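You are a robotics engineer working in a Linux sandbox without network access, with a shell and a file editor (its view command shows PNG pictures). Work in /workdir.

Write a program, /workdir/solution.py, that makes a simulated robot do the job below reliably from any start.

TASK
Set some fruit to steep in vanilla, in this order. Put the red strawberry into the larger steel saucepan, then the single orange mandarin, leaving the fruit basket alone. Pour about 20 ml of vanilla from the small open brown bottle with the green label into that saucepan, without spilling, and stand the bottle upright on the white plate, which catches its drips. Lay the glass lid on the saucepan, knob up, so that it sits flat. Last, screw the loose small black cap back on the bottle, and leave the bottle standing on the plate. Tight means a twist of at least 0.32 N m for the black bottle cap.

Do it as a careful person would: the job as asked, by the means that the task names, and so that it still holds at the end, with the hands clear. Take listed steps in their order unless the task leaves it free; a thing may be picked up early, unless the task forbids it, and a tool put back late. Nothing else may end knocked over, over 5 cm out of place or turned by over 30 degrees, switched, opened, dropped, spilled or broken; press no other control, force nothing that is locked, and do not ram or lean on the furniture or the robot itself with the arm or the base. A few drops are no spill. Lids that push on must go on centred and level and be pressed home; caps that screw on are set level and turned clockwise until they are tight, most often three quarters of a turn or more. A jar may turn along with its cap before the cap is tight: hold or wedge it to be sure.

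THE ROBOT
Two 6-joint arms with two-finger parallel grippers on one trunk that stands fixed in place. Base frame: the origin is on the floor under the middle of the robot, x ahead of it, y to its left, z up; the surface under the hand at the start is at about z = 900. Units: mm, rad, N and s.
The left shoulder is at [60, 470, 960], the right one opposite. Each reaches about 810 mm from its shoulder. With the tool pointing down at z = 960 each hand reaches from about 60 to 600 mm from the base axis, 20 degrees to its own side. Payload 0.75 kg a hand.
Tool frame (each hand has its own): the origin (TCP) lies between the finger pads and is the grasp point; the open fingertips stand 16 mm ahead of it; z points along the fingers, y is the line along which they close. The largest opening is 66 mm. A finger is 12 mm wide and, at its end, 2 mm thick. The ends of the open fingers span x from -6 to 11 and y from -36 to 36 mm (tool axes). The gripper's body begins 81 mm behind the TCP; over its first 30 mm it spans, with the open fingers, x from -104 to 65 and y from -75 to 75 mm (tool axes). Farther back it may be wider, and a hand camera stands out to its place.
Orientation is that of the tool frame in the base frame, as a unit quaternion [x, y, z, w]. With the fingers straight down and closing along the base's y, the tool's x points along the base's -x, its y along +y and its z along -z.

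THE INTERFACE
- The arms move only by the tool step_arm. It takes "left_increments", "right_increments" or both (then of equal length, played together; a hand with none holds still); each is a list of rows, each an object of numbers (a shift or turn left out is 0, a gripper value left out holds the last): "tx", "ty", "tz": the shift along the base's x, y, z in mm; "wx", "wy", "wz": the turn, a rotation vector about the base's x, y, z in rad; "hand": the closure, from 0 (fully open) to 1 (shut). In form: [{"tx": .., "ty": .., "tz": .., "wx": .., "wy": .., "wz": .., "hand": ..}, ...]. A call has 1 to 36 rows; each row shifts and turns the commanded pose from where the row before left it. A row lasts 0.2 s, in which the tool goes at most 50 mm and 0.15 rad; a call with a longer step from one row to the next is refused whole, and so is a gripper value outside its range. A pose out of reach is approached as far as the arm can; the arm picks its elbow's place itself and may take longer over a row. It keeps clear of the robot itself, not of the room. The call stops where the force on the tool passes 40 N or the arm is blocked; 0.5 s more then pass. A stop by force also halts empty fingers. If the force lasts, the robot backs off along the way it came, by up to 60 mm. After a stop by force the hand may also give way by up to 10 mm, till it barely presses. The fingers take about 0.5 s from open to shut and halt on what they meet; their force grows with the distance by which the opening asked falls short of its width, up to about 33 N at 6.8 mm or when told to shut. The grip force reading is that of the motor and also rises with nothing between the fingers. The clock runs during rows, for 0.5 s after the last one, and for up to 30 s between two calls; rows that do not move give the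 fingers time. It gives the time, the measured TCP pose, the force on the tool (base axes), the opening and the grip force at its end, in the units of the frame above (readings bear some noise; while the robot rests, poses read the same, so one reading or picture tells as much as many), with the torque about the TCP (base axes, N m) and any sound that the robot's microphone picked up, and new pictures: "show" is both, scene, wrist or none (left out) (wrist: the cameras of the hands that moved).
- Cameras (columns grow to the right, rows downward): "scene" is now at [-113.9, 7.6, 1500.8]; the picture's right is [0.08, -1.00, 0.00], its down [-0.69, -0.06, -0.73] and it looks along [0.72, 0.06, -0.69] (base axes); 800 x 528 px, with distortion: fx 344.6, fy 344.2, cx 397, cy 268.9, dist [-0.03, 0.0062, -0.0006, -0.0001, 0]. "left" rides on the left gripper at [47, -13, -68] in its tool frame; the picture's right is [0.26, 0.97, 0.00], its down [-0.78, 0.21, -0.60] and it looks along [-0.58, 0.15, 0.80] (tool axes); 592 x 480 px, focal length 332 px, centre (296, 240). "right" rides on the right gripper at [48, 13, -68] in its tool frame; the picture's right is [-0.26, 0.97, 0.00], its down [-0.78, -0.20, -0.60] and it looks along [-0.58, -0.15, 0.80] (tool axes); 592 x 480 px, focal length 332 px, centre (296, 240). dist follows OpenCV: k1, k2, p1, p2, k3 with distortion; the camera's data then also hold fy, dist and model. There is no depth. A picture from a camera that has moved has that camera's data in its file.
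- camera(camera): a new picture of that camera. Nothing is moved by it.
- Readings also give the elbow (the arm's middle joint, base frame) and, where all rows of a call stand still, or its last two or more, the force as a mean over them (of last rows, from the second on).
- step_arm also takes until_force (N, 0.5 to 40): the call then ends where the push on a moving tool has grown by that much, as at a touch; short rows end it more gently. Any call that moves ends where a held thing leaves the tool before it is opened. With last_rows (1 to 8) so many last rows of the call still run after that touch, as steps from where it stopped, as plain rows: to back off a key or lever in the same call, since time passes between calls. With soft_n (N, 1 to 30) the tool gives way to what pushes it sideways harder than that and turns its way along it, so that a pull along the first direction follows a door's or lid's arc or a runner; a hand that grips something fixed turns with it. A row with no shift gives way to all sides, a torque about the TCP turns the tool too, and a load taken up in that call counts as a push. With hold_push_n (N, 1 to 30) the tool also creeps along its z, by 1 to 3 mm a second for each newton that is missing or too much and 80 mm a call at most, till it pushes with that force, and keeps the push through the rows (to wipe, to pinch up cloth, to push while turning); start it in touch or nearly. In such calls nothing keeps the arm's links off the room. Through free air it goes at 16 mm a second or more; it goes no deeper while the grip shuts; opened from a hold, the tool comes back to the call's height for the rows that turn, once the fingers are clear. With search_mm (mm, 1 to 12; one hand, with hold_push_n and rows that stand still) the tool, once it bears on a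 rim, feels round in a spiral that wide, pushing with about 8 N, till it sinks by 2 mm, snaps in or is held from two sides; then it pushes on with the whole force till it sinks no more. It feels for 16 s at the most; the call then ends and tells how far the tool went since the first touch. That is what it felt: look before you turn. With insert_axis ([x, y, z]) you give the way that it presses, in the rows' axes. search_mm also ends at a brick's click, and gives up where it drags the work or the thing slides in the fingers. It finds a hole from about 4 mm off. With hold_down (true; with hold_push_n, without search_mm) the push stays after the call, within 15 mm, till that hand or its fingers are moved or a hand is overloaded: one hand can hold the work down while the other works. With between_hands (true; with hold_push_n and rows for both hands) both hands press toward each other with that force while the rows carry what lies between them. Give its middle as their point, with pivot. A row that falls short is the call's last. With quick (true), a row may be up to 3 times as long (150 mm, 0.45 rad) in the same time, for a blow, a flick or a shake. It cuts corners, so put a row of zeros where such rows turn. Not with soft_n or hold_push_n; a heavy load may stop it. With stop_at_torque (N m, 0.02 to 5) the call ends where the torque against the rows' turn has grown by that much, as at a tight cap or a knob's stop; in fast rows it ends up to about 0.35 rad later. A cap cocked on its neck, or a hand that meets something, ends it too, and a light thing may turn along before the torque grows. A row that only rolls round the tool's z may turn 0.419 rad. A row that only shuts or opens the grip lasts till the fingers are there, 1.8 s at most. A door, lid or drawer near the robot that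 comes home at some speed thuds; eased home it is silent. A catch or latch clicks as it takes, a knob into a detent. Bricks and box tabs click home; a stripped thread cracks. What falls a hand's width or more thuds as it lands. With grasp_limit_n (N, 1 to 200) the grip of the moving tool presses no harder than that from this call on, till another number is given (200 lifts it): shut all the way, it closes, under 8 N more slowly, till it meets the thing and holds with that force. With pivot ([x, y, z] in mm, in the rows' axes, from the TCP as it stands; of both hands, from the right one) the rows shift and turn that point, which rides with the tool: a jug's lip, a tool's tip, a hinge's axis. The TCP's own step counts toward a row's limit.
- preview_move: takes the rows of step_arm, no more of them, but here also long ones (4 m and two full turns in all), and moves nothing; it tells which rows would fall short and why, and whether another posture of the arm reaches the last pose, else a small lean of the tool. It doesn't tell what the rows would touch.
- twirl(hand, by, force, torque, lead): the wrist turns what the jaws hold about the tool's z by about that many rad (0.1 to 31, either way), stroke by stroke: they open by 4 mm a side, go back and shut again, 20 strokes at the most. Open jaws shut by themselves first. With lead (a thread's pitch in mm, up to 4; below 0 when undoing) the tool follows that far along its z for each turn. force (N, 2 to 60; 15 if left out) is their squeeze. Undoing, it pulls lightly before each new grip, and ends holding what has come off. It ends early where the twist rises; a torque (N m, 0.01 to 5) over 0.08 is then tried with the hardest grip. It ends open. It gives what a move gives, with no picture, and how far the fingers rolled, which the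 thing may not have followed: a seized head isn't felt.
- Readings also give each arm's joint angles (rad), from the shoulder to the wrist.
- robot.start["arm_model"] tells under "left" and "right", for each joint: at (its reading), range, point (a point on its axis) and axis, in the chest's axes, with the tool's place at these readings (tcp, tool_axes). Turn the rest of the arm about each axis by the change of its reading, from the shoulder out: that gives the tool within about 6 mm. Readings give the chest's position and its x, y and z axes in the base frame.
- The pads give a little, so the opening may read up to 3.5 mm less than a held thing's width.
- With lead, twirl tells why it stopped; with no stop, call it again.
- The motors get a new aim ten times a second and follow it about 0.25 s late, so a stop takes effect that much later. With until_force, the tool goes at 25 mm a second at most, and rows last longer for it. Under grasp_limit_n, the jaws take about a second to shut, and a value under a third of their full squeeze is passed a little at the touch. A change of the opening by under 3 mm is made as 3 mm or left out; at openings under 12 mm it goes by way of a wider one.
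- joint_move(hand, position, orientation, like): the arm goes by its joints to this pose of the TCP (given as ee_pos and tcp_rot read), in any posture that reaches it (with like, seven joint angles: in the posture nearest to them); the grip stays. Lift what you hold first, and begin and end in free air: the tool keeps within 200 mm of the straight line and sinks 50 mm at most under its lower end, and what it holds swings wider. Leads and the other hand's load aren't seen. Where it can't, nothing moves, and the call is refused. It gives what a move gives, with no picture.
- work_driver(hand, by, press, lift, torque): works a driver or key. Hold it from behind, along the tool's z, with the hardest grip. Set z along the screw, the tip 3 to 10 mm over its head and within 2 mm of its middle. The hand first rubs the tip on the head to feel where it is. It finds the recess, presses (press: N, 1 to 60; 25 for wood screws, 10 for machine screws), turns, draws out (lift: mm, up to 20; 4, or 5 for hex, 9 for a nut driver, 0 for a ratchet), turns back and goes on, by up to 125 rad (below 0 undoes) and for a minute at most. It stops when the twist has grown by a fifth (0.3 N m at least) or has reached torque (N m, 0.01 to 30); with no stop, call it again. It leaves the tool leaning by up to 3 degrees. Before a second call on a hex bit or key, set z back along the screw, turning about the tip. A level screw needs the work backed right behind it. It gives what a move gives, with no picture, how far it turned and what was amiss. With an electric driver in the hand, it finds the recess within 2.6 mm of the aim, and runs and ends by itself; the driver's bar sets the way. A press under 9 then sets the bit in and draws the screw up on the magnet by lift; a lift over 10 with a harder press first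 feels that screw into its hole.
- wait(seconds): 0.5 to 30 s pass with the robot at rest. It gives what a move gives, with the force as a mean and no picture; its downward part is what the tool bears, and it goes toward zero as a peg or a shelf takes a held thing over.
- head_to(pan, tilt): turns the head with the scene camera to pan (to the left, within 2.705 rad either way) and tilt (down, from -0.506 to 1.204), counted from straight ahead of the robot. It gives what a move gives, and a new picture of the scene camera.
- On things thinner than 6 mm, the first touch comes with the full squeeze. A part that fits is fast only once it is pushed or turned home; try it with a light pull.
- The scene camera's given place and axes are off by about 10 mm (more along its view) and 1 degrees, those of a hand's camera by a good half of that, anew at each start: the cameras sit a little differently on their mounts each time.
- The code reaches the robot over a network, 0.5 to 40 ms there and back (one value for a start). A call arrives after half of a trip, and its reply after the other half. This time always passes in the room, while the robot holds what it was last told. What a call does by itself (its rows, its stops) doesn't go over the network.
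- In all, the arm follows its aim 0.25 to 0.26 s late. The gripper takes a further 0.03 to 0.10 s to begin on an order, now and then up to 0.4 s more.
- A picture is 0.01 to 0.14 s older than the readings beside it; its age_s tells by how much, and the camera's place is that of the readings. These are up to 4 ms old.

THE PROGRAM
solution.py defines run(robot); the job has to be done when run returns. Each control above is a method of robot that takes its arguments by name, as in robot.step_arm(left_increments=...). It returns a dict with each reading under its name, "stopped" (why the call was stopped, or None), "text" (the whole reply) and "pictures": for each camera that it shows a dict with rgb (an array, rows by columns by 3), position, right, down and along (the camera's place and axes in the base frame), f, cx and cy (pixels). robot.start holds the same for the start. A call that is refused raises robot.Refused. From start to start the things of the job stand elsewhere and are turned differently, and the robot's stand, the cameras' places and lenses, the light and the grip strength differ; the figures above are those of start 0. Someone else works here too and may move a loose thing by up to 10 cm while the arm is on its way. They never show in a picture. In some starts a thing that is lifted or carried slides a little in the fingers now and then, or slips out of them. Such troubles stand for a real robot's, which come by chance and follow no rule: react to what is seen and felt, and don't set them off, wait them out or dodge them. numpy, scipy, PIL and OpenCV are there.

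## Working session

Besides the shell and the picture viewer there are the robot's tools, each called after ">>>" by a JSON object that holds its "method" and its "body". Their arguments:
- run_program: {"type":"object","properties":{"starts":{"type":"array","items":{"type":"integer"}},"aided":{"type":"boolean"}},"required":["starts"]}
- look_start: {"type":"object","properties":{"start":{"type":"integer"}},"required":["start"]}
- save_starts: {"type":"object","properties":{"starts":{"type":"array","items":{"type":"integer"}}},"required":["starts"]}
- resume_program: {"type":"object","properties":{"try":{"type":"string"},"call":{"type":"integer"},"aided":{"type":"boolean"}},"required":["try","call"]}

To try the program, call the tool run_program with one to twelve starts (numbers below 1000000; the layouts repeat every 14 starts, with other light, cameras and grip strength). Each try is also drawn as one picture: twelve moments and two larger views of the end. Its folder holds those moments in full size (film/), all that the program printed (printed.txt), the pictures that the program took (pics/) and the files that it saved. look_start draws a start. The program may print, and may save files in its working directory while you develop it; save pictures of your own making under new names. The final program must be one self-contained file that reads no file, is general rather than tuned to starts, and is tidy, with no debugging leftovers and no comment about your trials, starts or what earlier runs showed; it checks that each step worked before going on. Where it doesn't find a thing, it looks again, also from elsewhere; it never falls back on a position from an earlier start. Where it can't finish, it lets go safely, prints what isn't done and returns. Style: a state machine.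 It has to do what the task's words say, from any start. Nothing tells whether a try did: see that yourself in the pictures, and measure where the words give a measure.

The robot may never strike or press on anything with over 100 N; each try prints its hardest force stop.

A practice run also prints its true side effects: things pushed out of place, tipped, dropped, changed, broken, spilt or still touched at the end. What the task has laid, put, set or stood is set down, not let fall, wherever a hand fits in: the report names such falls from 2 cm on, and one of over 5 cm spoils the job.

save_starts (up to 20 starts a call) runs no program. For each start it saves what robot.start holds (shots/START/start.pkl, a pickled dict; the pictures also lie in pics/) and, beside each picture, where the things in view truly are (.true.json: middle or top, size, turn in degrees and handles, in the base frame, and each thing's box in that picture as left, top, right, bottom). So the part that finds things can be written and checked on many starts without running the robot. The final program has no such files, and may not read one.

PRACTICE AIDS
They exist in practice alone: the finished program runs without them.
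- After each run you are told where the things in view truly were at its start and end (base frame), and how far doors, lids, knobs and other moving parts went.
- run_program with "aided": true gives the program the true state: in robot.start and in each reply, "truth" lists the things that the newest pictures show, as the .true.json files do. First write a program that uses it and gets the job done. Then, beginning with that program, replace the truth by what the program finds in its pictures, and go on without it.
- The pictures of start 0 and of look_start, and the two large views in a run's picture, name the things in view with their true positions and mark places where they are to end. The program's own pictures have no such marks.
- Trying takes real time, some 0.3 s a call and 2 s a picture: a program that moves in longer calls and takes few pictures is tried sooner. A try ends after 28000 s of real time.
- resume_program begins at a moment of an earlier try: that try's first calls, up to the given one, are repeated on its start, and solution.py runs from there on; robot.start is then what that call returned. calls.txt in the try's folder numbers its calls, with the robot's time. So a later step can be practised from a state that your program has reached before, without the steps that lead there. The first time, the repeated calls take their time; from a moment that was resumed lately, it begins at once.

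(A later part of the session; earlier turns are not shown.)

View /tmp/a.png

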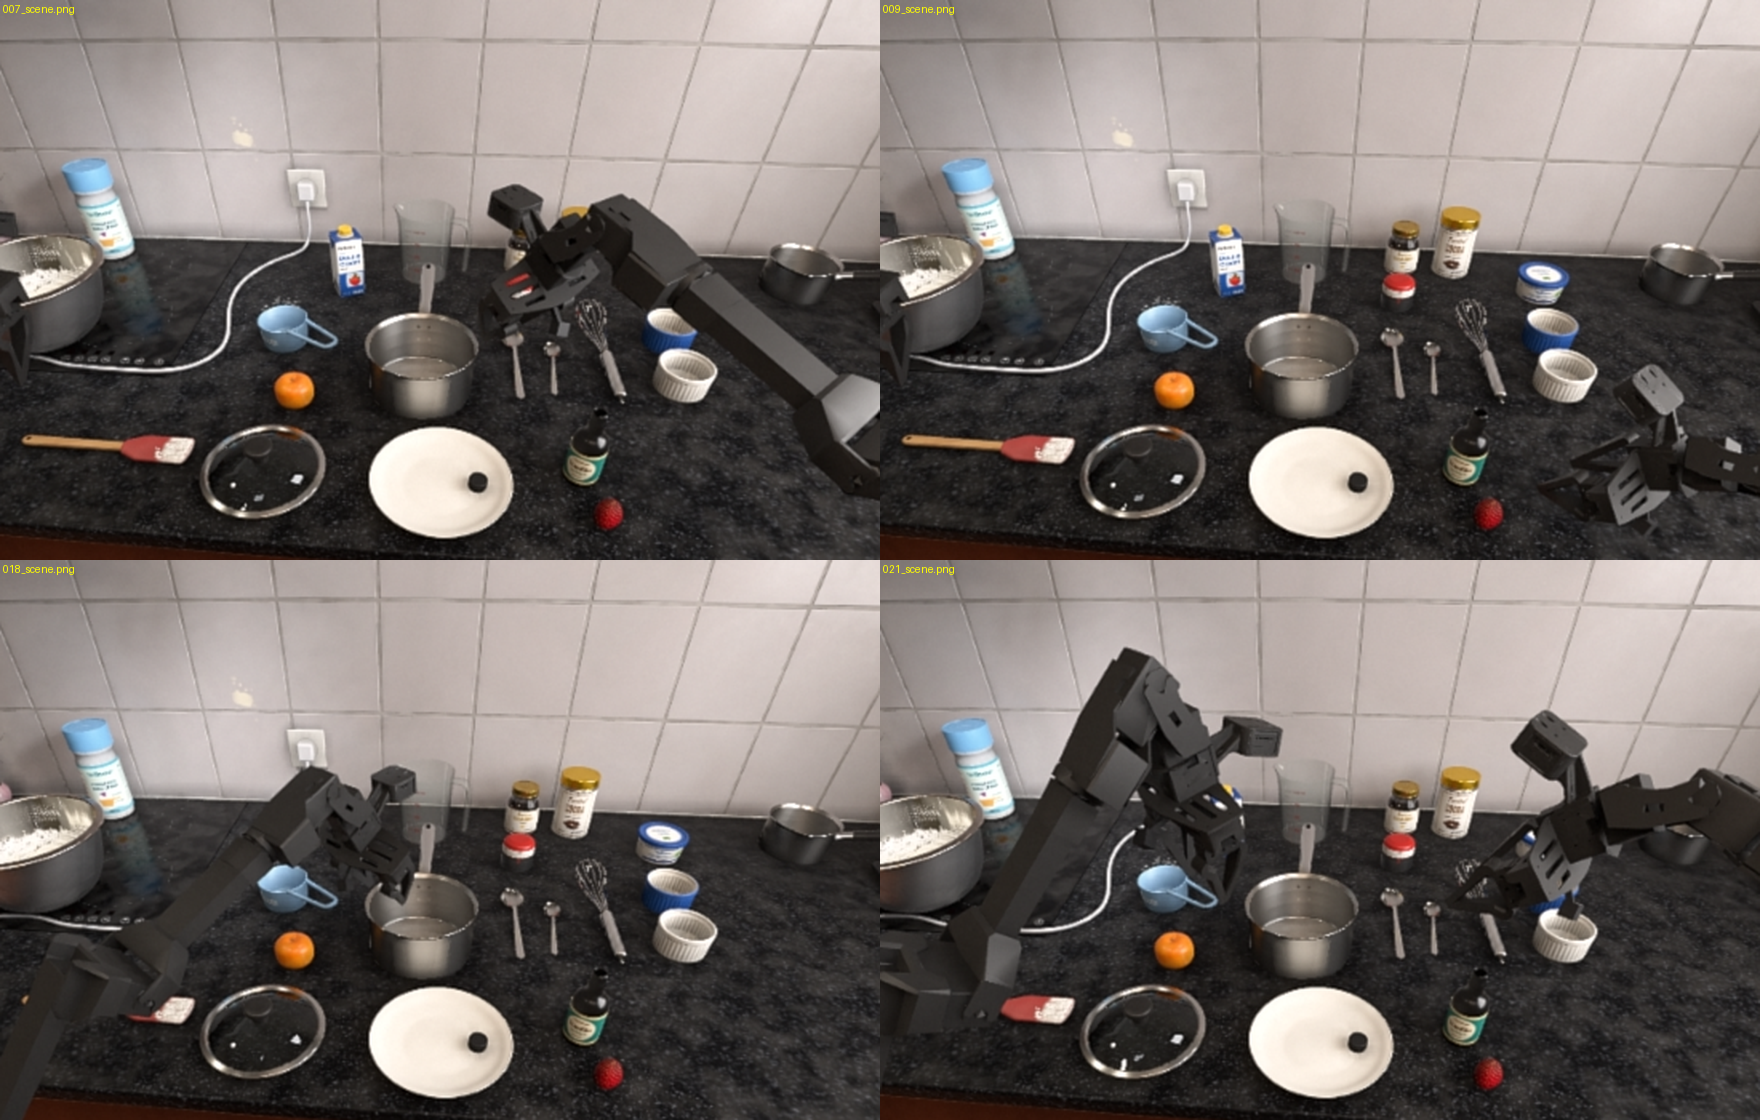

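```bash
cd /workdir/dev; cat > an1.py <<'EOF'
import pickle,sys,numpy as np,cv2
from scipy.spatial.transform import Rotation as Rot
from scipy.optimize import least_squares
import scipy.sparse as sp
np.set_printoptions(precision=2,suppress=True,linewidth=200)
Z=900.
def camR(p): 
    M=np.stack([p['right'],p['down'],p['along']],1); u,_,v=np.linalg.svd(M); return u@v
class V:
    def __init__(s,name,p,r):
        s.name=name;s.p=p;s.r=r;s.R0=camR(p);s.t0=np.array(p['position'],float);s.R=s.R0.copy();s.t=s.t0.copy()
        s.f=p['f'];s.c=np.array([p['cx'],p['cy']]);s.rgb=p['rgb']
        g=cv2.cvtColor(p['rgb'],cv2.COLOR_RGB2GRAY)
        if 'dist' in p:
            K=np.array([[p['f'],0,p['cx']],[0,p['fy'],p['cy']],[0,0,1]]);K2=K.copy();K2[1,1]=p['f']
            g=cv2.undistort(g,K,np.array(p['dist']),None,K2)
        s.g=g.astype(np.float32)
    def H(s):
        K=np.array([[s.f,0,s.c[0]],[0,s.f,s.c[1]],[0,0,1]])
        return K@s.R.T@np.array([[1,0,-s.t[0]],[0,1,-s.t[1]],[0,0,Z-s.t[2]]])
    def proj(s,X):
        d=(np.atleast_2d(X)-s.t)@s.R; return d[:,:2]/d[:,2:]*s.f+s.c
    def ray(s,uv):
        uv=np.atleast_2d(uv);return np.c_[(uv-s.c)/s.f,np.ones(len(uv))]@s.R.T
    def hit(s,uv,z=Z):
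        d=s.ray(uv);return s.t+d*((z-s.t[2])/d[:,2:])
X0,Y0,NX,NY=250,-700,650,1400
def ortho(v,res=1.0):
    A=np.array([[res,0,X0],[0,res,Y0],[0,0,1]])
    H=v.H()@A
    sz=(int(NX/res),int(NY/res))
    g=v.g
    o=cv2.warpPerspective(g,H,sz,flags=cv2.INTER_LINEAR|cv2.WARP_INVERSE_MAP)
    m=cv2.warpPerspective(np.ones_like(g,np.uint8),H,sz,flags=cv2.INTER_NEAREST|cv2.WARP_INVERSE_MAP)
    xx,yy=np.meshgrid(np.arange(sz[0])*res+X0,np.arange(sz[1])*res+Y0)
    d=np.stack([xx-v.t[0],yy-v.t[1],np.full_like(xx,Z-v.t[2])],-1)
    dist=np.linalg.norm(d,axis=-1); dep=d@v.R[:,2]
    foot=dep/v.f*dist/(v.t[2]-Z)
    m=(m>0)&(dep>0)&(foot<(2.0 if v.name!='scene' else 9))
    return o,m
def norm(o,m):
    o=np.log(o+20)
    mf=m.astype(np.float32)
    b=cv2.GaussianBlur(o*mf,(0,0),6)/(cv2.GaussianBlur(mf,(0,0),6)+1e-6)
    return cv2.GaussianBlur((o-b)*mf,(0,0),0.8)
def load(path):
    L=pickle.load(open(path,'rb'));vs=[]
    for tag,r in L:
        for n,p in r['pictures'].items():
            vs.append(V(n,p,r))
    return vs
def feats(v):
    o,m=ortho(v); n=norm(o,m)
    im=np.clip(n*300+100,0,255).astype(np.uint8)
    k,d=cv2.SIFT_create(2500,contrastThreshold=0.02).detectAndCompute(im,cv2.erode(m.astype(np.uint8),np.ones((9,9))))
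    if d is None: v.xy=np.zeros((0,2));return im
    v.xy=np.array([q.pt for q in k])+[X0,Y0];v.des=d;v.ang=np.array([q.angle for q in k]);v.uv=v.proj(np.c_[v.xy,np.full(len(k),Z)])
    return im
def match(a,b,gate=70):
    if len(a.xy)<10 or len(b.xy)<10: return None
    mask=(np.linalg.norm(a.xy[:,None]-b.xy[None],axis=-1)<gate)&(np.abs((a.ang[:,None]-b.ang[None]+180)%360-180)<30)
    D=(a.des**2).sum(1)[:,None]+(b.des**2).sum(1)[None]-2*a.des@b.des.T
    D[~mask]=1e9
    j=np.argpartition(D,1,axis=1)[:,:2];i=np.arange(len(j))
    ok=(D[i,j[:,0]]<0.6*D[i,j[:,1]])&(D[i,j[:,0]]<250**2)
    i=i[ok];j=j[ok,0]
    if a.name==b.name:
        ok=np.linalg.norm(a.uv[i]-b.uv[j],axis=1)>4;i=i[ok];j=j[ok]
    if len(i)<12: return None
    H,inl=cv2.findHomography(a.xy[i],b.xy[j],cv2.USAC_MAGSAC,1.0)
    if H is None or inl.sum()<12: return None
    inl=inl.ravel()>0
    return a.uv[i[inl]],b.uv[j[inl]]
if __name__=='__main__':
    vs=[v for v in load(sys.argv[1]) if v.name!='scene']
    for v in vs: feats(v)
    M=[]
    for i in range(len(vs)):
        for j in range(i):
            m=match(vs[i],vs[j])
            if m is not None: M.append((i,j,m[0][:150],m[1][:150]))
    print([(i,j,len(a)) for i,j,a,b in M])
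    P=[]
    for i,v in enumerate(vs):
        pass
    def setx(x):
        for k,v in enumerate(vs):
            v.R=Rot.from_rotvec(x[6*k:6*k+3]/300).as_matrix()@v.R0; v.t=v.t0+x[6*k+3:6*k+6]
    def res(x):
        setx(x);out=[]
        for i,j,a,b in M:
            out.append((vs[j].proj(vs[i].hit(a))-b).ravel());out.append((vs[i].proj(vs[j].hit(b))-a).ravel())
        out.append(x/np.tile([15,15,15,6,6,6],len(vs)))
        return np.concatenate(out)
    n=len(vs);S=sp.lil_matrix((len(res(np.zeros(6*n))),6*n));k=0
    for i,j,a,b in M:
        S[k:k+4*len(a),6*i:6*i+6]=1;S[k:k+4*len(a),6*j:6*j+6]=1;k+=4*len(a)
    for q in range(6*n): S[k+q,q]=1
    from scipy.optimize._numdiff import approx_derivative,group_columns
    x=np.zeros(6*n);S=S.tocsr();G=group_columns(S)
    for it in range(15):
        r=res(x);J=approx_derivative(res,x,method='2-point',sparsity=(S,G),abs_step=1e-4)
        w=1/(1+(r/(1.0 if it>5 else 10))**2);w[k:]=1
        JW=J.T.multiply(w).tocsr();x=x-np.linalg.solve((JW@J).toarray(),JW@r)
    r=res(x);print('med',np.median(abs(r[:k])))
    for i,v in enumerate(vs):
        h=v.name;T=Rot.from_quat(v.r[h+'_tcp_rot']).as_matrix();tcp=np.array(v.r[h+'_ee_pos'])
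        w=x[6*i:6*i+3]/300
        tt=v.t+Rot.from_rotvec(w).apply(tcp-v.t0)
        print(i,h,tcp,'dcam',v.t-v.t0,'dtcp',tt-tcp,'rot base',np.degrees(w),'tool',np.degrees(T.T@w),sum(len(a) for p,q,a,b in M if i in(p,q)))
EOF
time python3 an1.py ../runs/002_start0/log.pkl
```

```text
[(2, 0, 150), (3, 0, 150), (4, 0, 150), (4, 2, 150), (4, 3, 150), (5, 2, 144), (5, 3, 150), (5, 4, 150), (6, 2, 55), (6, 3, 48), (6, 4, 96), (6, 5, 150), (7, 6, 55), (8, 0, 125), (8, 2, 150), (8, 3, 150), (8, 4, 150), (8, 5, 150), (8, 6, 150), (9, 0, 37), (9, 2, 150), (9, 3, 150), (9, 4, 150), (9, 5, 125), (9, 8, 96), (10, 0, 51), (10, 2, 150), (10, 3, 150), (10, 4, 150), (10, 5, 48), (10, 8, 150), (10, 9, 150), (11, 2, 150), (11, 3, 150), (11, 4, 150), (11, 8, 114), (11, 9, 37), (11, 10, 40), (12, 1, 150), (12, 5, 13), (12, 6, 84), (12, 7, 102), (13, 1, 140), (13, 6, 77), (13, 7, 120), (13, 12, 150), (14, 1, 150), (14, 6, 44), (14, 7, 75), (14, 12, 150), (14, 13, 150), (15, 1, 53), (15, 6, 17), (15, 7, 78), (15, 12, 150), (15, 13, 150), (15, 14, 150), (16, 1, 101), (16, 6, 32), (16, 7, 80), (16, 12, 150), (16, 13, 150), (16, 14, 150), (16, 15, 150), (17, 2, 20), (17, 3, 17), (17, 4, 47), (17, 5, 29), (17, 6, 56), (17, 8, 92), (17, 14, 63), (17, 15, 83), (17, 16, 111), (18, 1, 12), (18, 2, 16), (18, 3, 14), (18, 4, 42), (18, 5, 62), (18, 6, 93), (18, 7, 108), (18, 12, 150), (18, 13, 150), (18, 14, 150), (18, 15, 150), (18, 16, 150), (18, 17, 35), (19, 2, 29), (19, 3, 34), (19, 4, 97), (19, 5, 129), (19, 6, 150), (19, 7, 132), (19, 8, 54), (19, 12, 150), (19, 13, 150), (19, 14, 150), (19, 15, 150), (19, 16, 150), (19, 17, 46), (19, 18, 150), (20, 7, 57), (21, 7, 57), (22, 7, 56), (22, 20, 23)]
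med 0.11950163579828654
0 right [ 300.4 -469.8 1158. ] dcam [1.34 3.93 2.98] dtcp [-0.31  2.13  2.23] rot base [-0.76  1.16 -1.11] tool [0.75 1.16 1.12] 663
1 left [ 299.9  470.6 1158.1] dcam [-0.42 -2.07 -0.17] dtcp [-0.23 -4.35 -0.38] rot base [-1.29 -0.02 -0.93] tool [ 1.28 -0.03  0.94] 606
2 right [ 316.6 -302.  1099.5] dcam [2.59 1.76 3.35] dtcp [ 2.11 -0.55  2.67] rot base [-1.29  0.55 -0.96] tool [0.87 1.1  0.96] 1164
3 right [ 316.9 -301.8 1099.8] dcam [2.68 1.75 3.4 ] dtcp [ 2.19 -0.57  2.71] rot base [-1.3   0.56 -0.96] tool [0.87 1.11 0.96] 1163
4 right [ 336.5 -253.4 1057.5] dcam [2.74 1.69 3.6 ] dtcp [ 2.43 -0.59  2.89] rot base [-1.35  0.45 -0.85] tool [0.86 1.13 0.85] 1482
5 right [ 329.1 -119.7 1097.3] dcam [2.47 0.26 2.98] dtcp [ 2.78 -1.95  2.05] rot base [-1.31  0.24 -1.  ] tool [0.72 1.17 0.93] 1150
6 right [ 377.3  -70.9 1054.8] dcam [ 1.49 -0.84  3.17] dtcp [ 1.74 -2.83  2.08] rot base [-1.22  0.35 -0.93] tool [0.66 1.18 0.81] 1107
7 right [ 497.7  -80.6 1113.5] dcam [-1.03 -2.1   1.65] dtcp [-0.96 -3.43 -0.05] rot base [-0.84  0.95 -0.78] tool [0.4  1.27 0.66] 920
8 right [ 422.9 -326.5 1111.3] dcam [-1.23  1.26  1.78] dtcp [-1.68  0.41  0.07] rot base [-0.46  1.18 -0.46] tool [0.12 1.26 0.48] 1381
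9 right [ 341.2 -299.5 1017.2] dcam [-1.15  2.01  2.02] dtcp [-1.96  3.08  0.56] rot base [0.15 1.28 0.85] tool [-1.25  0.88  0.19] 895
10 right [ 338.5 -299.5 1090.6] dcam [-0.85  0.57  1.16] dtcp [-1.28  0.96 -0.67] rot base [-0.25  1.33  0.34] tool [-0.69  1.18  0.3 ] 889
11 right [ 297.4 -470.5 1160.9] dcam [1.56 4.04 3.05] dtcp [-0.06  2.27  2.27] rot base [-0.73  1.15 -1.12] tool [0.72 1.15 1.12] 641
12 left [ 335.3  301.9 1098.4] dcam [-0.05 -1.69  0.29] dtcp [-0.94 -3.82  0.09] rot base [-1.33  0.62 -0.7 ] tool [ 1.47 -0.08  0.7 ] 1249
13 left [ 378.2  260.3 1033.2] dcam [-0.51 -1.67  0.51] dtcp [-1.37 -3.56  0.3 ] rot base [-1.26  0.64 -0.49] tool [ 1.42 -0.05  0.48] 1237
14 left [ 497.   258.5 1056.3] dcam [-1.45 -0.86  0.63] dtcp [-2.17 -2.9   0.48] rot base [-1.23  0.49 -0.74] tool [ 1.39 -0.1   0.62] 1232
15 left [539.7 242.4 995.7] dcam [-1.84 -0.78  1.06] dtcp [-2.51 -2.75  0.94] rot base [-1.24  0.46 -0.65] tool [ 1.37 -0.12  0.53] 1131
16 left [ 542.4  241.2 1078.8] dcam [-1.09 -0.31 -0.4 ] dtcp [-2.04 -2.48 -0.72] rot base [-1.03  0.62 -1.12] tool [1.29 0.1  1.01] 1224
17 left [ 557.2   80.5 1056.2] dcam [-2.43  1.02  1.68] dtcp [-3.33 -0.61  1.77] rot base [-0.87  0.42 -0.94] tool [ 1.28 -0.2   0.39] 599
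18 left [ 404.4  195.3 1170.7] dcam [-1.3  -0.39  0.23] dtcp [-2.18 -1.99  0.34] rot base [-0.89  0.43 -0.89] tool [ 1.27 -0.22  0.35] 1282
19 left [ 388.4  124.8 1178.7] dcam [ 0.22  0.72 -0.23] dtcp [-1.16 -1.21 -0.21] rot base [-0.86  0.6  -1.24] tool [ 1.24 -0.23  1.03] 1571
20 right [ 377.4 -151.2 1196.5] dcam [-0.58 -1.78  0.1 ] dtcp [-0.7 -1.9 -1.9] rot base [-0.7   1.29 -0.04] tool [-0.41  1.29  0.58] 80Traceback (most recent call last):
  File "/workdir/dev/an1.py", line 107, in <module>
    h=v.name;T=Rot.from_quat(v.r[h+'_tcp_rot']).as_matrix();tcp=np.array(v.r[h+'_ee_pos'])
                             ~~~^^^^^^^^^^^^^^
KeyError: 'right_tcp_rot'

real	0m41.636s
user	1m2.242s
sys	0m2.477s
```

```bash
cd /workdir/dev; cat > kin0.py <<'EOF'
import numpy as np, pickle
from scipy.spatial.transform import Rotation as Rot
np.set_printoptions(precision=2,suppress=True,linewidth=200)
UPPER,FORE,HAND,BEND=305.9,300.0,199.7,0.1965
LIM=np.array([[-3.054,3.054],[-1.815,1.2217],[0.035,3.107],[-3.054,3.054],[-1.83,2.199],[-3.054,3.054]])
def Rz(a): c,s=np.cos(a),np.sin(a); return np.array([[c,-s,0],[s,c,0],[0,0,1.]])
def Ry(a): c,s=np.cos(a),np.sin(a); return np.array([[c,0,s],[0,1.,0],[-s,0,c]])
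def Rx(a): c,s=np.cos(a),np.sin(a); return np.array([[1.,0,0],[0,c,-s],[0,s,c]])
SH={'left':np.array([60,470,960.]),'right':np.array([60,-470,960.])}
def fk(h,q):
    A=Rz(q[0]);F=A@Ry(q[1]+q[2]);R=F@Rz(q[3])@Ry(q[4])@Rz(q[5])
    return SH[h]+UPPER*(A@Ry(q[1]+BEND))[:,2]+FORE*F[:,2]+HAND*R[:,2],R
def ik(h,p,R):
    w=np.asarray(p)-HAND*R[:,2]-SH[h];d=np.linalg.norm(w)
    if d>UPPER+FORE: return None
    q0=np.arctan2(w[1],w[0]);lean=np.arctan2(np.hypot(w[0],w[1]),w[2])
    a=np.arccos((UPPER**2+d*d-FORE**2)/(2*UPPER*d));b=np.arccos((FORE**2+d*d-UPPER**2)/(2*FORE*d))
    q1=lean-a-BEND;q2=lean+b-q1
    W=(Rz(q0)@Ry(q1+q2)).T@R
    return np.array([q0,q1,q2,np.arctan2(W[1,2],W[0,2]),np.arccos(np.clip(W[2,2],-1,1)),np.arctan2(W[2,1],-W[2,0])])
def joints(r,h):
    q=np.array(r[h+'_joint angles'])[[0,1,3,4,5,6]]
    if h=='left': q=q*[-1,1,1,-1,1,-1]
    return q
def pose(r,h): return np.array(r[h+'_ee_pos']), Rot.from_quat(r[h+'_tcp_rot']).as_matrix()
def tool(yaw,tilt,roll=0): return Rz(yaw)@Ry(np.pi-tilt)@Rz(roll)
def rv(R): return Rot.from_matrix(R).as_rotvec()
def jac(h,q):
    p,R=fk(h,q);J=np.zeros((6,6))
    for i in range(6):
        d=np.zeros(6);d[i]=1e-5;p2,R2=fk(h,q+d);J[:3,i]=(p2-p)/1e-5;J[3:,i]=rv(R2@R.T)/1e-5
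    return J
class Bot:
    def __init__(s,robot):
        s.robot=robot;s.r=robot.start;s.log=[('start',dict(robot.start))]
        s.qc={h:joints(s.r,h) for h in SH}
    def goq(s,h,q,tag='',show='none',hand=None,still=2,speed=1,**kw):
        q0=s.qc[h];q=np.array(q,float)
        p0,R0=fk(h,q0);p1,R1=fk(h,q)
        n=int(min(34,max(1,np.ceil(np.linalg.norm(p1-p0)/25/speed),np.ceil(np.abs(q-q0).sum()/0.11/speed))))
        rows=[]
        for k in range(1,n+1):
            p,R=fk(h,q0+(q-q0)*k/n);d=p-p0;w=rv(R@R0.T);p0,R0=p,R
            rows.append(dict(zip(('tx','ty','tz','wx','wy','wz'),map(float,np.r_[d,w]))))
        if hand is not None: rows[0]['hand']=hand
        r=s.robot.step_arm(**{h+'_increments':rows+[{}]*still},show=show,**kw)
        s.qc[h]=q;s.r=r;r['qc']=dict(s.qc);r['h']=h;s.log.append((tag,r))
        if r['stopped']: print('STOP',tag,r['stopped'])
        return r
    def go(s,h,p,R,**kw):
        q=ik(h,p,R);assert q is not None,(h,p)
        return s.goq(h,q,**kw)
    def cam(s,c,tag=''):
        r=s.robot.camera(camera=c);r={**{k:v for k,v in s.r.items() if k!='pictures'},**r};s.log.append((tag,r));return r
    def save(s): pickle.dump(s.log,open('log.pkl','wb'))
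EOF
cat > e2.py <<'EOF'
def run(robot):
    b=Bot(robot)
    try: body(b)
    finally: b.save()
def body(b):
    for h in SH:
        q=joints(b.r,h);print(fk(h,q)[0]-pose(b.r,h)[0], ik(h,*pose(b.r,h))-q)
    b.go('right',[380,-250,1100],tool(0.6,0.3))
    base=b.qc['right'].copy()
    for j in range(6):
        for s in [1,2,3,5,4,3,2,1,0,-1,-3,0]:
            q=base.copy();q[j]+=s*0.006
            b.goq('right',q,tag=f'fr{j}',still=1)
    rng=np.random.default_rng(0)
    for k in range(25):
        while True:
            p=rng.uniform([250,-450,1080],[620,-50,1200]);yaw=np.arctan2(p[1]+470,p[0]-60)
            R=tool(yaw+rng.normal()*0.2,rng.uniform(0,1.1),rng.normal()*0.6);q=ik('right',p,R)
            if q is not None and q[2]>0.5 and 0.4<q[4]<2.1: break
        b.goq('right',q,tag='rand',show='wrist')
    for o in (0,0.25,0.5,0.75,1,0):
        b.go('right',[330,-350,1200],tool(0.1,1.5),hand=o,still=5,show='wrist',tag='fing')
    for o in (0,0.25,0.5,0.75,1,0):
        b.go('left',[400,250,1200],tool(-0.4,1.3),hand=o,still=5,show='wrist',tag='fing')
    b.go('right',[320,-120,1130],tool(0.85,0.85))
    for o in (0,0.55):
      for roll in (0,0.785,1.571,2.356,3.0,-1.571):
        b.go('left',[520,10,1170],tool(-0.785,1.3,roll),hand=o,still=4)
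        b.cam('right','side')
    print(b.robot.camera(camera='right').keys())
EOF
cat kin0.py e2.py > ../solution.py
```

```text
(no output)
```

>>> {"method": "run_program", "body": {"starts": [0]}}

```text
start 0: the program crashed; ended at 216 s after 99 calls; force stops 0; side effects: none; picture: runs/003_start0/film.png
truly, at the start (base frame, mm): strawberry middle [351.0, -232.0, 922.0], turned 55.0 degrees; saucepan middle [693.0, 30.0, 949.0], turned 0.0 degrees; mandarin middle [563.0, 234.0, 923.0], turned -156.0 degrees; vanilla extract bottle middle [431.0, -210.0, 962.0], turned -119.0 degrees; side plate middle [395.0, -10.0, 910.0], turned -90.0 degrees; saucepan lid middle [401.0, 246.0, 929.0], turned -12.0 degrees; silicone spatula middle [430.0, 500.0, 906.0], turned -90.0 degrees; hob power key middle [644.0, 505.0, 903.0], slid to -0.0 (shut 0.0, open 2.0); ramekin middle [650.0, -410.0, 923.0], turned -90.0 degrees; hob plus key middle [644.0, 542.0, 903.0], slid to -0.0 (shut 0.0, open 2.0); hob minus key middle [644.0, 570.0, 903.0], slid to -0.0 (shut 0.0, open 2.0)
truly, at the end (base frame, mm): strawberry middle [351.0, -232.0, 922.0], turned 55.0 degrees; saucepan middle [693.0, 30.0, 949.0], turned 0.0 degrees; mandarin middle [563.0, 234.0, 923.0], turned -156.0 degrees; vanilla extract bottle middle [431.0, -210.0, 962.0], turned -119.0 degrees; side plate middle [395.0, -10.0, 910.0], turned -90.0 degrees; saucepan lid middle [401.0, 246.0, 929.0], turned -12.0 degrees; spoon middle [690.0, -135.0, 909.0], turned 2.0 degrees; silicone spatula middle [430.0, 500.0, 906.0], turned -90.0 degrees; teaspoon middle [680.0, -200.0, 907.0], turned -4.0 degrees; black bottle cap middle [395.0, -62.0, 914.0], turned -90.0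 degrees; whisk middle [730.0, -290.0, 927.0], turned 3.0 degrees; dial middle [890.0, -150.0, 948.0], turned to 0.0 degrees (shut 0.0, open 355.0); ramekin middle [650.0, -410.0, 923.0], turned -90.0 degrees; kitchen timer middle [890.0, -150.0, 917.0], turned -90.0 degrees; ramekin middle [780.0, -420.0, 923.0], turned -90.0 degrees; hob power key middle [644.0, 505.0, 903.0], slid to -0.0 (shut 0.0, open 2.0)
truly, parts that move: hob power key slides from 0 (shut) to 2 (open) mm: -0 at the start, -0 to -0 on the way, -0 at the end; hob plus key slides from 0 (shut) to 2 (open) mm: -0 at the start, -0 to -0 on the way, -0 at the end; hob minus key slides from 0 (shut) to 2 (open) mm: -0 at the start, -0 to -0 on the way, -0 at the end; dial turns from 0 (shut) to 355 (open) degrees: 0 at the start, 0 to 0 on the way, 0 at the end
[-0.12 -0.12 -0.31] [ 0. -0. -0.  0. -0.  0.]
[-0.01  0.18 -0.12] [-0. -0.  0.  0. -0. -0.]
Traceback (most recent call last):
  File "solution.py", line 58, in run
    try: body(b)
         ~~~~^^^
  File "solution.py", line 77, in body
    b.go('right',[330,-350,1200],tool(0.1,1.5),hand=o,still=5,show='wrist',tag='fing')
    ~~~~^^^^^^^^^^^^^^^^^^^^^^^^^^^^^^^^^^^^^^^^^^^^^^^^^^^^^^^^^^^^^^^^^^^^^^^^^^^^^^
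  File "solution.py", line 52, in go
    return s.goq(h,q,**kw)
           ~~~~~^^^^^^^^^^
  File "solution.py", line 46, in goq
    r=s.robot.step_arm(**{h+'_increments':rows+[{}]*still},show=show,**kw)
Refused: the rows must be a list of 1 to 36 entries
```

```bash
cd /workdir/dev; cat > an2.py <<'EOF'
from kin0 import *
L=pickle.load(open('../runs/003_start0/log.pkl','rb'))
prev=None
for tag,r in L[1:]:
    h=r['h'];q=ik(h,*pose(r,h));qc=r['qc'][h]
    tau=jac(h,q).T@np.r_[np.array(r[h+'_contact_force'])/1000,r[h+'_moment']]
    if tag.startswith('fr'):
        j=int(tag[2])
        if j in(0,1,2,4): print(tag,'cmd %.1f meas %.1f'%(1000*(qc[j]-L[1][1]['qc'][h][j]),1000*(q[j]-L[1][1]['qc'][h][j])),'tau %.2f'%tau[j], np.round(1000*(q-qc),1))
    else: print(tag,'err',np.round(1000*(q-qc),1),'dir',np.sign(qc-prev).astype(int) if prev is not None else 0,'tau',tau,'q',q[1:5])
    prev=qc
EOF
python3 an2.py
```

```text
 err [  1.2 -10.4  10.7  -3.6  -8.5   3.4] dir 0 tau [-0.14 -2.33 -2.5  -0.16 -0.35 -0.03] q [-0.11  1.59 -0.    1.35]
fr0 cmd 6.0 meas 4.6 tau -0.45 [ -1.4 -11.2  13.9  -1.1 -13.8   4.7]
fr0 cmd 12.0 meas 12.0 tau -0.65 [  0.  -10.2  14.2  -3.4 -12.6   3.9]
fr0 cmd 18.0 meas 18.3 tau -0.39 [  0.3  -9.1  13.1  -1.8 -11.3   3.7]
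fr0 cmd 30.0 meas 34.4 tau -0.62 [  4.4  -9.3  13.3  -7.  -10.7   9.3]
fr0 cmd 24.0 meas 31.1 tau 0.25 [ 7.1 -8.4 12.2 -5.7 -8.5  8.5]
fr0 cmd 18.0 meas 20.4 tau 0.14 [ 2.4 -9.  12.9 -1.5 -9.3  3.9]
fr0 cmd 12.0 meas 12.0 tau 0.11 [-0.  -8.  11.1 -1.1 -7.9 -2.7]
fr0 cmd 6.0 meas 8.6 tau 0.02 [ 2.6 -8.  11.7 -0.8 -8.5 -1.5]
fr0 cmd 0.0 meas 1.9 tau 0.27 [ 1.9 -8.  11.8 -0.  -8.6  0. ]
fr0 cmd -6.0 meas -0.0 tau 0.07 [ 6.  -5.3 12.3 -0.2 -7.4 -1.9]
fr0 cmd -18.0 meas -16.4 tau 0.43 [ 1.6 -4.7 11.5 -0.  -6.6  0.9]
fr0 cmd 0.0 meas -1.3 tau -0.65 [ -1.3  -4.9  11.7   0.3 -11.5   1.3]
fr1 cmd 6.0 meas -3.3 tau -0.98 [  1.2  -9.3  10.3  -4.4 -10.6   4.1]
fr1 cmd 12.0 meas 4.4 tau -0.42 [ 2.1 -7.6  8.9 -3.8 -8.6  3. ]
fr1 cmd 18.0 meas 11.1 tau -0.17 [  2.3  -6.9  10.   -4.  -10.1   3.2]
fr1 cmd 30.0 meas 17.0 tau -1.71 [  2.1 -13.   11.2  -4.1 -10.7   3.7]
fr1 cmd 24.0 meas 17.8 tau -0.17 [ 1.9 -6.2  9.5 -2.  -4.1  1.4]
fr1 cmd 18.0 meas 17.8 tau 0.34 [ 3.3 -0.2  9.5 -2.1 -4.   0.8]
fr1 cmd 12.0 meas 18.2 tau 1.09 [ 3.4  6.2  8.7 -1.5 -1.7  0.9]
fr1 cmd 6.0 meas 18.5 tau 0.60 [ 3.7 12.5  7.8 -1.6 -1.   1.2]
fr1 cmd 0.0 meas 18.5 tau 0.34 [ 4.  18.5  7.5 -2.3 -2.6  1.6]
fr1 cmd -6.0 meas 17.4 tau 2.69 [ 3.6 23.4  8.  -2.2 -2.1  1.1]
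fr1 cmd -18.0 meas 7.1 tau 2.60 [ 3.9 25.1  8.1 -3.  -0.3  2.8]
fr1 cmd 0.0 meas 6.4 tau -0.11 [ 2.6  6.4  8.  -1.3 -2.   1.4]
fr2 cmd 6.0 meas 8.2 tau -0.64 [ 2.4  6.2  2.2 -1.2 -2.   1.2]
fr2 cmd 12.0 meas 13.5 tau -3.48 [ 1.4  6.1  1.5  0.2 -3.2  0.6]
fr2 cmd 18.0 meas 14.7 tau -1.53 [ 2.2  5.4 -3.3  0.6 -1.7  1.5]
fr2 cmd 30.0 meas 31.3 tau -4.23 [ 1.5  6.8  1.3  0.4 -0.8  1.4]
fr2 cmd 24.0 meas 32.6 tau -2.43 [ 2.7  6.   8.6 -1.2 -5.   2.7]
fr2 cmd 18.0 meas 31.0 tau 4.14 [ 2.3  6.8 13.  -0.4 -2.4  2.2]
fr2 cmd 12.0 meas 24.8 tau 4.73 [ 2.   6.4 12.8  0.3 -0.2  1.8]
fr2 cmd 6.0 meas 25.1 tau 2.89 [ 2.4  5.4 19.1 -0.9 -3.4  1.8]
fr2 cmd 0.0 meas 17.0 tau 4.04 [ 2.2  6.2 17.  -0.7 -2.4  1.6]
fr2 cmd -6.0 meas 14.1 tau 4.13 [ 2.9  5.2 20.1 -2.2 -2.3  2.4]
fr2 cmd -18.0 meas 8.8 tau 2.73 [ 3.5  6.7 26.8 -1.4 -9.4  2.3]
fr2 cmd 0.0 meas 10.4 tau -3.98 [  3.    5.6  10.4  -1.9 -11.8   1.9]
fr4 cmd 6.0 meas -3.2 tau -1.35 [-0.2  4.   9.6 -1.  -9.2 -1.5]
fr4 cmd 12.0 meas 5.4 tau 0.53 [ 1.8  3.4 10.  -1.2 -6.6  1.2]
fr4 cmd 18.0 meas 5.4 tau -1.37 [  1.8   3.4  10.   -1.2 -12.6   1.2]
fr4 cmd 30.0 meas 15.2 tau -1.25 [  1.1   4.2  10.2  -1.6 -14.8  -1.4]
fr4 cmd 24.0 meas 17.2 tau -0.52 [ 0.9  5.1  9.2 -1.  -6.8 -1.6]
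fr4 cmd 18.0 meas 4.2 tau -1.72 [  1.5   2.9  11.9  -0.9 -13.8  -1. ]
fr4 cmd 12.0 meas 6.1 tau 1.07 [ 1.2  2.9 11.9 -0.2 -5.9 -1.4]
fr4 cmd 6.0 meas 0.1 tau -1.09 [ 1.5  4.  10.3 -0.1 -5.9 -1.7]
fr4 cmd 0.0 meas 0.1 tau 1.07 [ 1.5  4.  10.3 -0.1  0.1 -1.7]
fr4 cmd -6.0 meas -8.1 tau 0.41 [ 1.3  4.   9.5  1.2 -2.1 -0.1]
fr4 cmd -18.0 meas -23.0 tau -0.05 [ 0.7  4.4  9.4  0.8 -5.   0.7]
fr4 cmd 0.0 meas -13.5 tau -0.87 [  3.5   3.5  10.2  -3.2 -13.5   1.9]
rand err [  0.4  22.8  10.   -0.9 -13.3   1.1] dir [-1 -1  1  1 -1  1] tau [ 0.95  0.16 -4.97  0.14 -2.47 -0.09] q [-0.19  1.98  0.05  0.48]
rand err [  2.7   0.3  16.5 -12.   -8.1  14. ] dir [ 1  1 -1 -1  1  1] tau [-1.13  1.5   5.84  0.48  3.27  0.04] q [ 0.03  1.51 -0.41  0.78]
rand err [ 1.1 26.4  7.1 -0.2 -9.3 -0.9] dir [-1 -1  1  1 -1 -1] tau [ 0.93  0.05 -4.9  -0.15 -2.99 -0.  ] q [-0.01  1.54 -0.26  0.71]
rand err [ 1.9  8.  -1.4 -8.3 -1.4 11.9] dir [ 1 -1  1  1  1 -1] tau [-1.04  0.08 -4.43  0.12 -3.01 -0.04] q [-0.42  2.09  0.38  0.83]
rand err [ 0.8 -9.3 18.4 -1.6 -3.9 -0.1] dir [ 1  1 -1 -1  1  1] tau [-0.89  1.75  5.2   0.13  3.08  0.02] q [-0.11  1.41 -0.2   1.11]
rand err [  6.3 -10.    7.9  -8.8  -7.2  15.4] dir [-1  1  1  1 -1 -1] tau [ 0.62 -2.97 -3.22  0.24 -0.91 -0.01] q [0.02 1.53 0.08 1.01]
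rand err [  0.7 -11.4  29.8 -14.6 -18.5   1.8] dir [ 1  1 -1  1  1  1] tau [ 0.28  3.96  7.47 -0.63  5.28 -0.04] q [0.28 0.89 0.21 1.39]
rand err [  9.2  39.7 -17.6 -15.7   8.4   3. ] dir [-1 -1  1 -1  1  1] tau [ 0.12 -0.82 -5.94  0.03 -4.8  -0.01] q [ 0.17  1.19 -0.03  1.57]
rand err [  9.9  26.5  -6.4 -23.1  11.5  23. ] dir [ 1 -1  1 -1 -1 -1] tau [ 0.57  0.18 -4.47 -0.43 -2.58  0.03] q [-0.3   1.8  -0.49  0.79]
rand err [ -0.7 -13.1  12.1   5.7  -1.2  -0.9] dir [-1  1 -1  1  1 -1] tau [ 0.66  1.33  5.42  0.16  2.68 -0.  ] q [-0.27  1.63  0.05  1.53]
rand err [ -1.  -13.6   3.4   1.5  -1.1   1. ] dir [ 1  1  1 -1 -1  1] tau [-0.83 -2.16 -2.64 -0.46 -0.38 -0.02] q [-0.24  1.76 -0.04  1.29]
rand err [  7.9   1.6   6.1 -11.8  12.    8.8] dir [ 1  1 -1 -1 -1  1] tau [-1.38  1.65  5.66  0.55  3.6  -0.01] q [ 0.02  1.49 -0.43  1.08]
rand err [-0.   0.1 12.9 11.4 -3.  -4.2] dir [-1  1 -1  1 -1 -1] tau [ 0.67  2.64  6.7  -0.12  4.13  0.02] q [0.19 1.23 0.12 1.07]
rand err [ 6.8  6.1 -3.7 -9.2  1.6 -2.2] dir [-1  1 -1 -1  1  1] tau [ 0.51  3.51  6.09  0.25  5.34 -0.09] q [0.47 0.53 0.01 2.02]
rand err [  0.5   1.5  10.3  27.6  -0.3 -27.5] dir [-1  1  1  1 -1 -1] tau [-0.42 -3.94 -3.86  0.45 -1.35 -0.07] q [0.55 1.07 0.71 0.61]
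rand err [-5.2 29.8  7.5 16.6 -4.9 -9.2] dir [ 1 -1  1 -1  1  1] tau [-0.37  2.29  0.14 -0.04 -1.23 -0.01] q [ 0.16  1.08 -0.06  1.42]
rand err [ 5.4 16.2  1.7 -2.8 -2.7 -2.9] dir [-1 -1  1  1 -1  1] tau [ 0.12 -0.27 -4.76  0.11 -2.69 -0.12] q [-0.4   1.87  0.11  0.9 ]
rand err [  5.1  -7.6  21.3 -10.6  -4.1   5.7] dir [-1  1 -1 -1 -1  1] tau [-0.18  1.83  6.13  0.36  3.91 -0.04] q [ 0.03  1.38 -0.24  0.85]
rand err [-5.  23.  13.5 12.9 -4.8  2.9] dir [ 1 -1 -1  1  1 -1] tau [ 0.03  2.54  1.24 -0.13 -0.65  0.07] q [-0.03  1.21  0.07  1.72]
rand err [  0.9 -18.7  21.    9.6 -11.4 -13.2] dir [-1  1  1 -1 -1  1] tau [-0.07 -3.19 -3.06  0.06 -0.89  0.02] q [0.15 1.39 0.03 0.95]
rand err [-0.1 32.5  3.9 -5.  -9.4  2. ] dir [ 1 -1  1  1 -1  1] tau [-0.52 -0.18 -5.57 -0.09 -3.26 -0.13] q [0.14 1.51 0.13 0.62]
rand err [  3.8  -1.8  20.3 -12.7  -4.6   3.5] dir [ 1  1 -1 -1  1  1] tau [-2.1   1.08  5.59  0.71  3.91  0.01] q [ 0.26  1.23 -0.64  0.95]
rand err [-5.3 30.6  8.5 14.9 -7.3 -4. ] dir [ 1 -1  1  1  1 -1] tau [-0.52  0.46 -3.34 -0.17 -3.08 -0.01] q [0.26 1.26 0.05 1.19]
rand err [ 9.4 10.9 -2.   3.5 -6.2  2.5] dir [-1 -1  1 -1  1  1] tau [ 0.5  -0.2  -4.13  0.23 -2.68 -0.04] q [-0.53  2.   -0.02  1.37]
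rand err [  2.1  -0.7  18.3  13.4   1.  -11.5] dir [-1  1 -1  1 -1 -1] tau [ 1.08  1.97  6.12 -0.22  4.21 -0.05] q [0.33 1.12 0.23 0.71]
```

```bash
cd /workdir/dev; cat > an2.py <<'EOF'
from kin0 import *
L=pickle.load(open('../runs/003_start0/log.pkl','rb'))
h='right'
p0,R0=fk(h,joints(L[0][1],h))
print(p0,np.degrees(rv(R0.T@tool(0,0))))
prev=None
for tag,r in L[1:]:
    q=joints(r,h);pc,Rc=fk(h,r['qc'][h])
    qc=ik(h,pc+np.array([300,-470,1160])-p0,Rc@R0.T@tool(0,0))
    if tag.startswith('fr'):
        j=int(tag[2])
        if j in(0,4,3): print(tag,np.round(1000*(q-qb),1),np.round(1000*(qc-qb),1), np.round(1000*(q-ik(h,*pose(r,h)))))
    else:
        print(tag,'err',np.round(1000*(q-qc),1),'dir',np.sign(qc-prev).astype(int) if prev is not None else 0,'cart',pose(r,h)[0]-fk(h,qc)[0],1000*rv(fk(h,qc)[1].T@pose(r,h)[1]))
        if prev is None: qb=qc
    prev=qc
EOF
python3 an2.py
```

```text
[ 300.39 -469.62 1157.88] [ 0.11 -0.6   0.15]
 err [ 0.4 -1.4  5.   0.1 -1.8 -3.7] dir 0 cart [-0.81 -0.72 -1.42] [ 1.16  2.21 -1.15]
fr0 [ 3.4 -1.4  7.   1.1 -5.8  0.3] [ 6. -0.  0. -0. -0.  0.] [-0.  2. -3. -0.  2. -0.]
fr0 [10.4 -1.4  9.  -1.9 -5.8  0.3] [12. -0.  0. -0. -0.  0.] [-1.  1. -2. -1.  1.  0.]
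fr0 [16.4 -0.4  9.   1.1 -3.8 -1.7] [18. -0.  0. -0. -0.  0.] [-1.  1. -0.  1.  1. -1.]
fr0 [33.4 -0.4  9.  -3.9 -3.8  3.3] [30. -0.  0. -0. -0.  0.] [-0.  1. -1.  1.  1. -2.]
fr0 [31.4 -0.4  9.  -3.9 -1.8  2.3] [24. -0.  0. -0. -0.  0.] [ 1.  0.  0. -0.  1. -2.]
fr0 [21.4 -0.4  7.  -1.9 -1.8  0.3] [18. -0.  0. -0. -0.  0.] [ 2.  1. -2. -3.  1.  0.]
fr0 [10.4 -0.4  7.   1.1 -1.8 -6.7] [12. -0.  0. -0. -0.  0.] [-1. -0. -0. -0.  0. -0.]
fr0 [ 7.4 -0.4  7.   1.1 -1.8 -6.7] [ 6. -0.  0. -0. -0.  0.] [-0. -0. -1. -0.  1. -1.]
fr0 [ 0.4 -0.4  7.   3.1 -1.8 -6.7] [0. 0. 0. 0. 0. 0.] [-1. -0. -1.  1.  1. -3.]
fr0 [ 0.4  3.6  7.   0.1  1.2 -4.7] [-6.  0. -0.  0.  0. -0.] [ 1.  1. -2. -2.  3.  1.]
fr0 [-17.6   5.6   5.    1.1   1.2  -4.7] [-18.   0.  -0.   0.   0.  -0.] [-0.  2. -3. -1.  2. -2.]
fr0 [-1.6  5.6  5.   1.1 -1.8 -3.7] [0. 0. 0. 0. 0. 0.] [ 1.  3. -3. -1.  4. -1.]
fr3 [ 5.4 13.6  7.   1.1 -3.8  0.3] [ 0.  0. -0.  6.  0.  0.] [-0.  1. -1. -1.  2. -1.]
fr3 [ 5.4 13.6  7.  10.1 -1.8  0.3] [ 0.   0.  -0.  12.   0.   0.1] [-1. -0. -0.  1. -0. -1.]
fr3 [ 5.4 13.6  7.  13.1 -1.8  0.3] [ 0.   0.  -0.  18.   0.   0.1] [-0.  1. -0. -0. -0. -0.]
fr3 [ 2.4 13.6  7.  33.1 -1.8 -3.7] [ 0.   0.  -0.  30.   0.   0.2] [ 2.  1. -1. -0. -0. -2.]
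fr3 [ 0.4 13.6  7.  31.1 -5.8 -3.7] [ 0.   0.  -0.  24.   0.   0.1] [-1.  1. -1.  1. -1. -2.]
fr3 [ 0.4 13.6  7.  24.1  0.2 -3.7] [ 0.   0.  -0.  18.   0.   0.1] [-1.  1. -1.  1.  1. -1.]
fr3 [ 0.4 13.6  7.  13.1  1.2 -3.7] [ 0.   0.  -0.  12.   0.   0.1] [ 1.  1. -0. -0.  0. -1.]
fr3 [ 0.4 13.6  7.  13.1  1.2 -3.7] [ 0.  0. -0.  6.  0.  0.] [ 1.  1.  0. -1. -0.  2.]
fr3 [ 0.4 13.6  5.   1.1  1.2 -4.7] [0. 0. 0. 0. 0. 0.] [ 1.  1. -2. -2.  1. -2.]
fr3 [ 0.4 13.6  5.   1.1  1.2 -4.7] [-0. -0.  0. -6. -0. -0.] [ 1.  2. -3. -1.  2. -2.]
fr3 [  0.4  13.6   5.  -15.9   1.2  -4.7] [ -0.   -0.    0.  -18.   -0.   -0.1] [-0.  1.  0.  0. -1. -0.]
fr3 [ 0.4 13.6  5.   0.1  5.2 -4.7] [0. 0. 0. 0. 0. 0.] [ 0.  1. -0.  1.  1. -1.]
fr4 [ 0.4 13.6  4.   0.1  5.2 -4.7] [ 0. -0. -0.  0.  6. -0.] [ 2.  2. -2. -1.  2.  1.]
fr4 [ 0.4 13.6  4.   1.1 14.2 -4.7] [ 0.  -0.  -0.1  0.  12.1 -0. ] [-0.  2. -2.  0.  3. -2.]
fr4 [ 0.4 11.6  4.   3.1 14.2 -4.7] [ 0.  -0.  -0.1  0.  18.1 -0. ] [-0.  0. -2.  2.  3. -2.]
fr4 [ 0.4 11.6  5.   1.1 24.2 -4.7] [ 0.  -0.  -0.2  0.  30.2 -0.1] [ 0. -0. -2.  0.  3.  1.]
fr4 [ 0.4 11.6  5.   1.1 24.2 -4.7] [ 0.  -0.  -0.1  0.  24.2 -0.1] [ 0. -1. -1. -0.  1.  1.]
fr4 [ 0.4 11.6  5.   1.1 12.2 -4.7] [ 0.  -0.  -0.1  0.  18.1 -0. ] [-0.  1. -3. -0.  2.  0.]
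fr4 [ 0.4 11.6  5.   1.1 15.2 -4.7] [ 0.  -0.  -0.1  0.  12.1 -0. ] [ 0.  1. -3. -1.  3.  1.]
fr4 [ 0.4 11.6  5.   3.1  7.2 -4.7] [ 0. -0. -0.  0.  6. -0.] [-0. -0. -2.  1.  1.  1.]
fr4 [ 0.4 11.6  5.   3.1  7.2 -4.7] [0. 0. 0. 0. 0. 0.] [-0. -0. -2.  1.  1.  1.]
fr4 [ 0.4 11.6  5.   3.1 -1.8 -4.7] [-0.  0.  0. -0. -6.  0.] [-0. -0. -1. -0.  0. -1.]
fr4 [  0.4  11.6   5.    3.1 -15.8  -4.7] [ -0.    0.    0.1  -0.  -18.1   0. ] [ 1. -1. -1.  0.  1. -1.]
fr4 [ 2.4 11.6  5.   0.1 -5.8 -4.7] [0. 0. 0. 0. 0. 0.] [-0.  0. -2.  1.  2. -3.]
rand err [ -3.4  30.    4.8  15.2  -3.6 -19.8] dir [-1 -1  1  1 -1  1] cart [  2.81   1.06 -14.74] [ 2.65 29.43 -1.85]
rand err [ 0.8  6.5 10.9  0.6  0.3  0.6] dir [ 1  1 -1 -1  1  1] cart [-0.27  0.18 -7.86] [ 3.05 14.71 -3.56]
rand err [ 2.4 31.   1.8  0.4  2.7 -2.8] dir [-1 -1  1  1 -1 -1] cart [  5.95   2.04 -17.38] [ -6.06  33.91 -10.06]
rand err [  3.3  17.6  -5.8 -13.9   5.9  11.8] dir [ 1 -1  1  1  1 -1] cart [ 1.79  0.4  -4.62] [ 2.37 17.86  4.02]
rand err [ -2.   -2.4  12.3   9.    5.4 -10.7] dir [ 1  1 -1 -1  1  1] cart [-2.21 -0.79 -5.09] [ 0.12 14.73 -5.59]
rand err [ 3.9 -2.7  1.6 -4.1  2.5  7. ] dir [-1  1  1  1 -1 -1] cart [-1.54  1.21  0.07] [1.58 1.42 2.71]
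rand err [-3.8 -2.1 20.5 -3.8 -9.1 -7.1] dir [ 1  1 -1  1  1  1] cart [ 1.63 -1.92 -6.11] [10.31  2.33 -0.13]
rand err [  4.3  41.5 -11.5  -1.8   2.1  -6.2] dir [-1 -1  1 -1  1  1] cart [  6.59   3.81 -14.02] [31.06  7.13 -9.44]
rand err [ 3.9 29.4 -6.6 -1.7 10.4 -0.6] dir [ 1 -1  1 -1 -1 -1] cart [  2.     5.32 -10.27] [20.49 21.61 -8.3 ]
rand err [ 2.6 -7.  11.3  1.   2.2  0.2] dir [-1  1 -1  1  1 -1] cart [-3.38  0.47 -1.96] [-5.47  5.67 -2.69]
rand err [-1.9 -4.7 -0.8  4.3  6.5 -1.9] dir [ 1  1  1 -1 -1  1] cart [-1.7  -0.33  1.49] [-2.63 -0.83  0.13]
rand err [ 2.3  5.3  4.5  1.8 11.1 -3.4] dir [ 1  1 -1 -1 -1  1] cart [-1.74 -0.97 -5.63] [14.44 13.   -8.43]
rand err [3.4 5.9 8.4 0.5 2.5 3.1] dir [-1  1 -1  1 -1 -1] cart [-1.65  1.04 -7.01] [-15.34   8.52   0.  ]
rand err [ 3.4 10.9 -5.4  0.6  4.4 -5.7] dir [-1  1 -1 -1  1  1] cart [ 0.16  2.18 -3.96] [ 6.45  9.03 -7.64]
rand err [ 2.7  6.4  2.3  2.9  7.2 -7.1] dir [-1  1  1  1 -1 -1] cart [-1.76  2.31 -5.79] [-13.7    3.8   -3.36]
rand err [-0.8 36.6  2.3  7.8  0.6 -7. ] dir [ 1 -1  1 -1  1  1] cart [  3.04   6.73 -19.01] [-33.98  26.09  -7.16]
rand err [  2.6  23.8  -1.2   0.7   6.7 -10.4] dir [-1 -1  1  1 -1  1] cart [ 1.    3.88 -8.65] [-3.74 26.08 -9.52]
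rand err [ 2.  -4.6 18.4  2.2 -0.2 -8.5] dir [-1  1 -1 -1 -1  1] cart [-2.46  0.17 -6.81] [ 4.89 15.14 -9.56]
rand err [ 1.1 28.1 14.3  4.2 -1.7  4.5] dir [-1 -1 -1  1  1 -1] cart [  4.59   3.56 -14.75] [-34.93  16.24   5.54]
rand err [  2.7 -11.3  13.6   5.4   0.9 -10.7] dir [-1  1  1 -1 -1  1] cart [-3.82  1.53  0.33] [ -6.24  -1.11 -10.9 ]
rand err [ 0.9 38.8 -2.7 -5.7  0.1 -0.6] dir [ 1 -1  1  1 -1  1] cart [  5.59   1.89 -20.43] [ 0.15 37.92 -1.84]
rand err [ 0.2  0.7 18.4  1.5 -2.5 -9.7] dir [ 1  1 -1 -1  1  1] cart [-1.07  0.52 -8.03] [  5.87  12.94 -17.74]
rand err [-1.1 35.6  4.8  0.8 -3.4  1.6] dir [ 1 -1  1  1  1 -1] cart [  2.78   2.99 -20.39] [-35.21  10.82   5.39]
rand err [13.8 18.3 -1.9 -1.9 -4.3  3.5] dir [-1 -1  1 -1  1  1] cart [ 0.5   4.66 -3.86] [-8.67 10.07 -8.63]
rand err [ 6.   4.4 13.  -7.1  5.9  1.3] dir [-1  1 -1  1 -1 -1] cart [-2.55  2.14 -9.97] [-21.97  11.31  -2.34]
```

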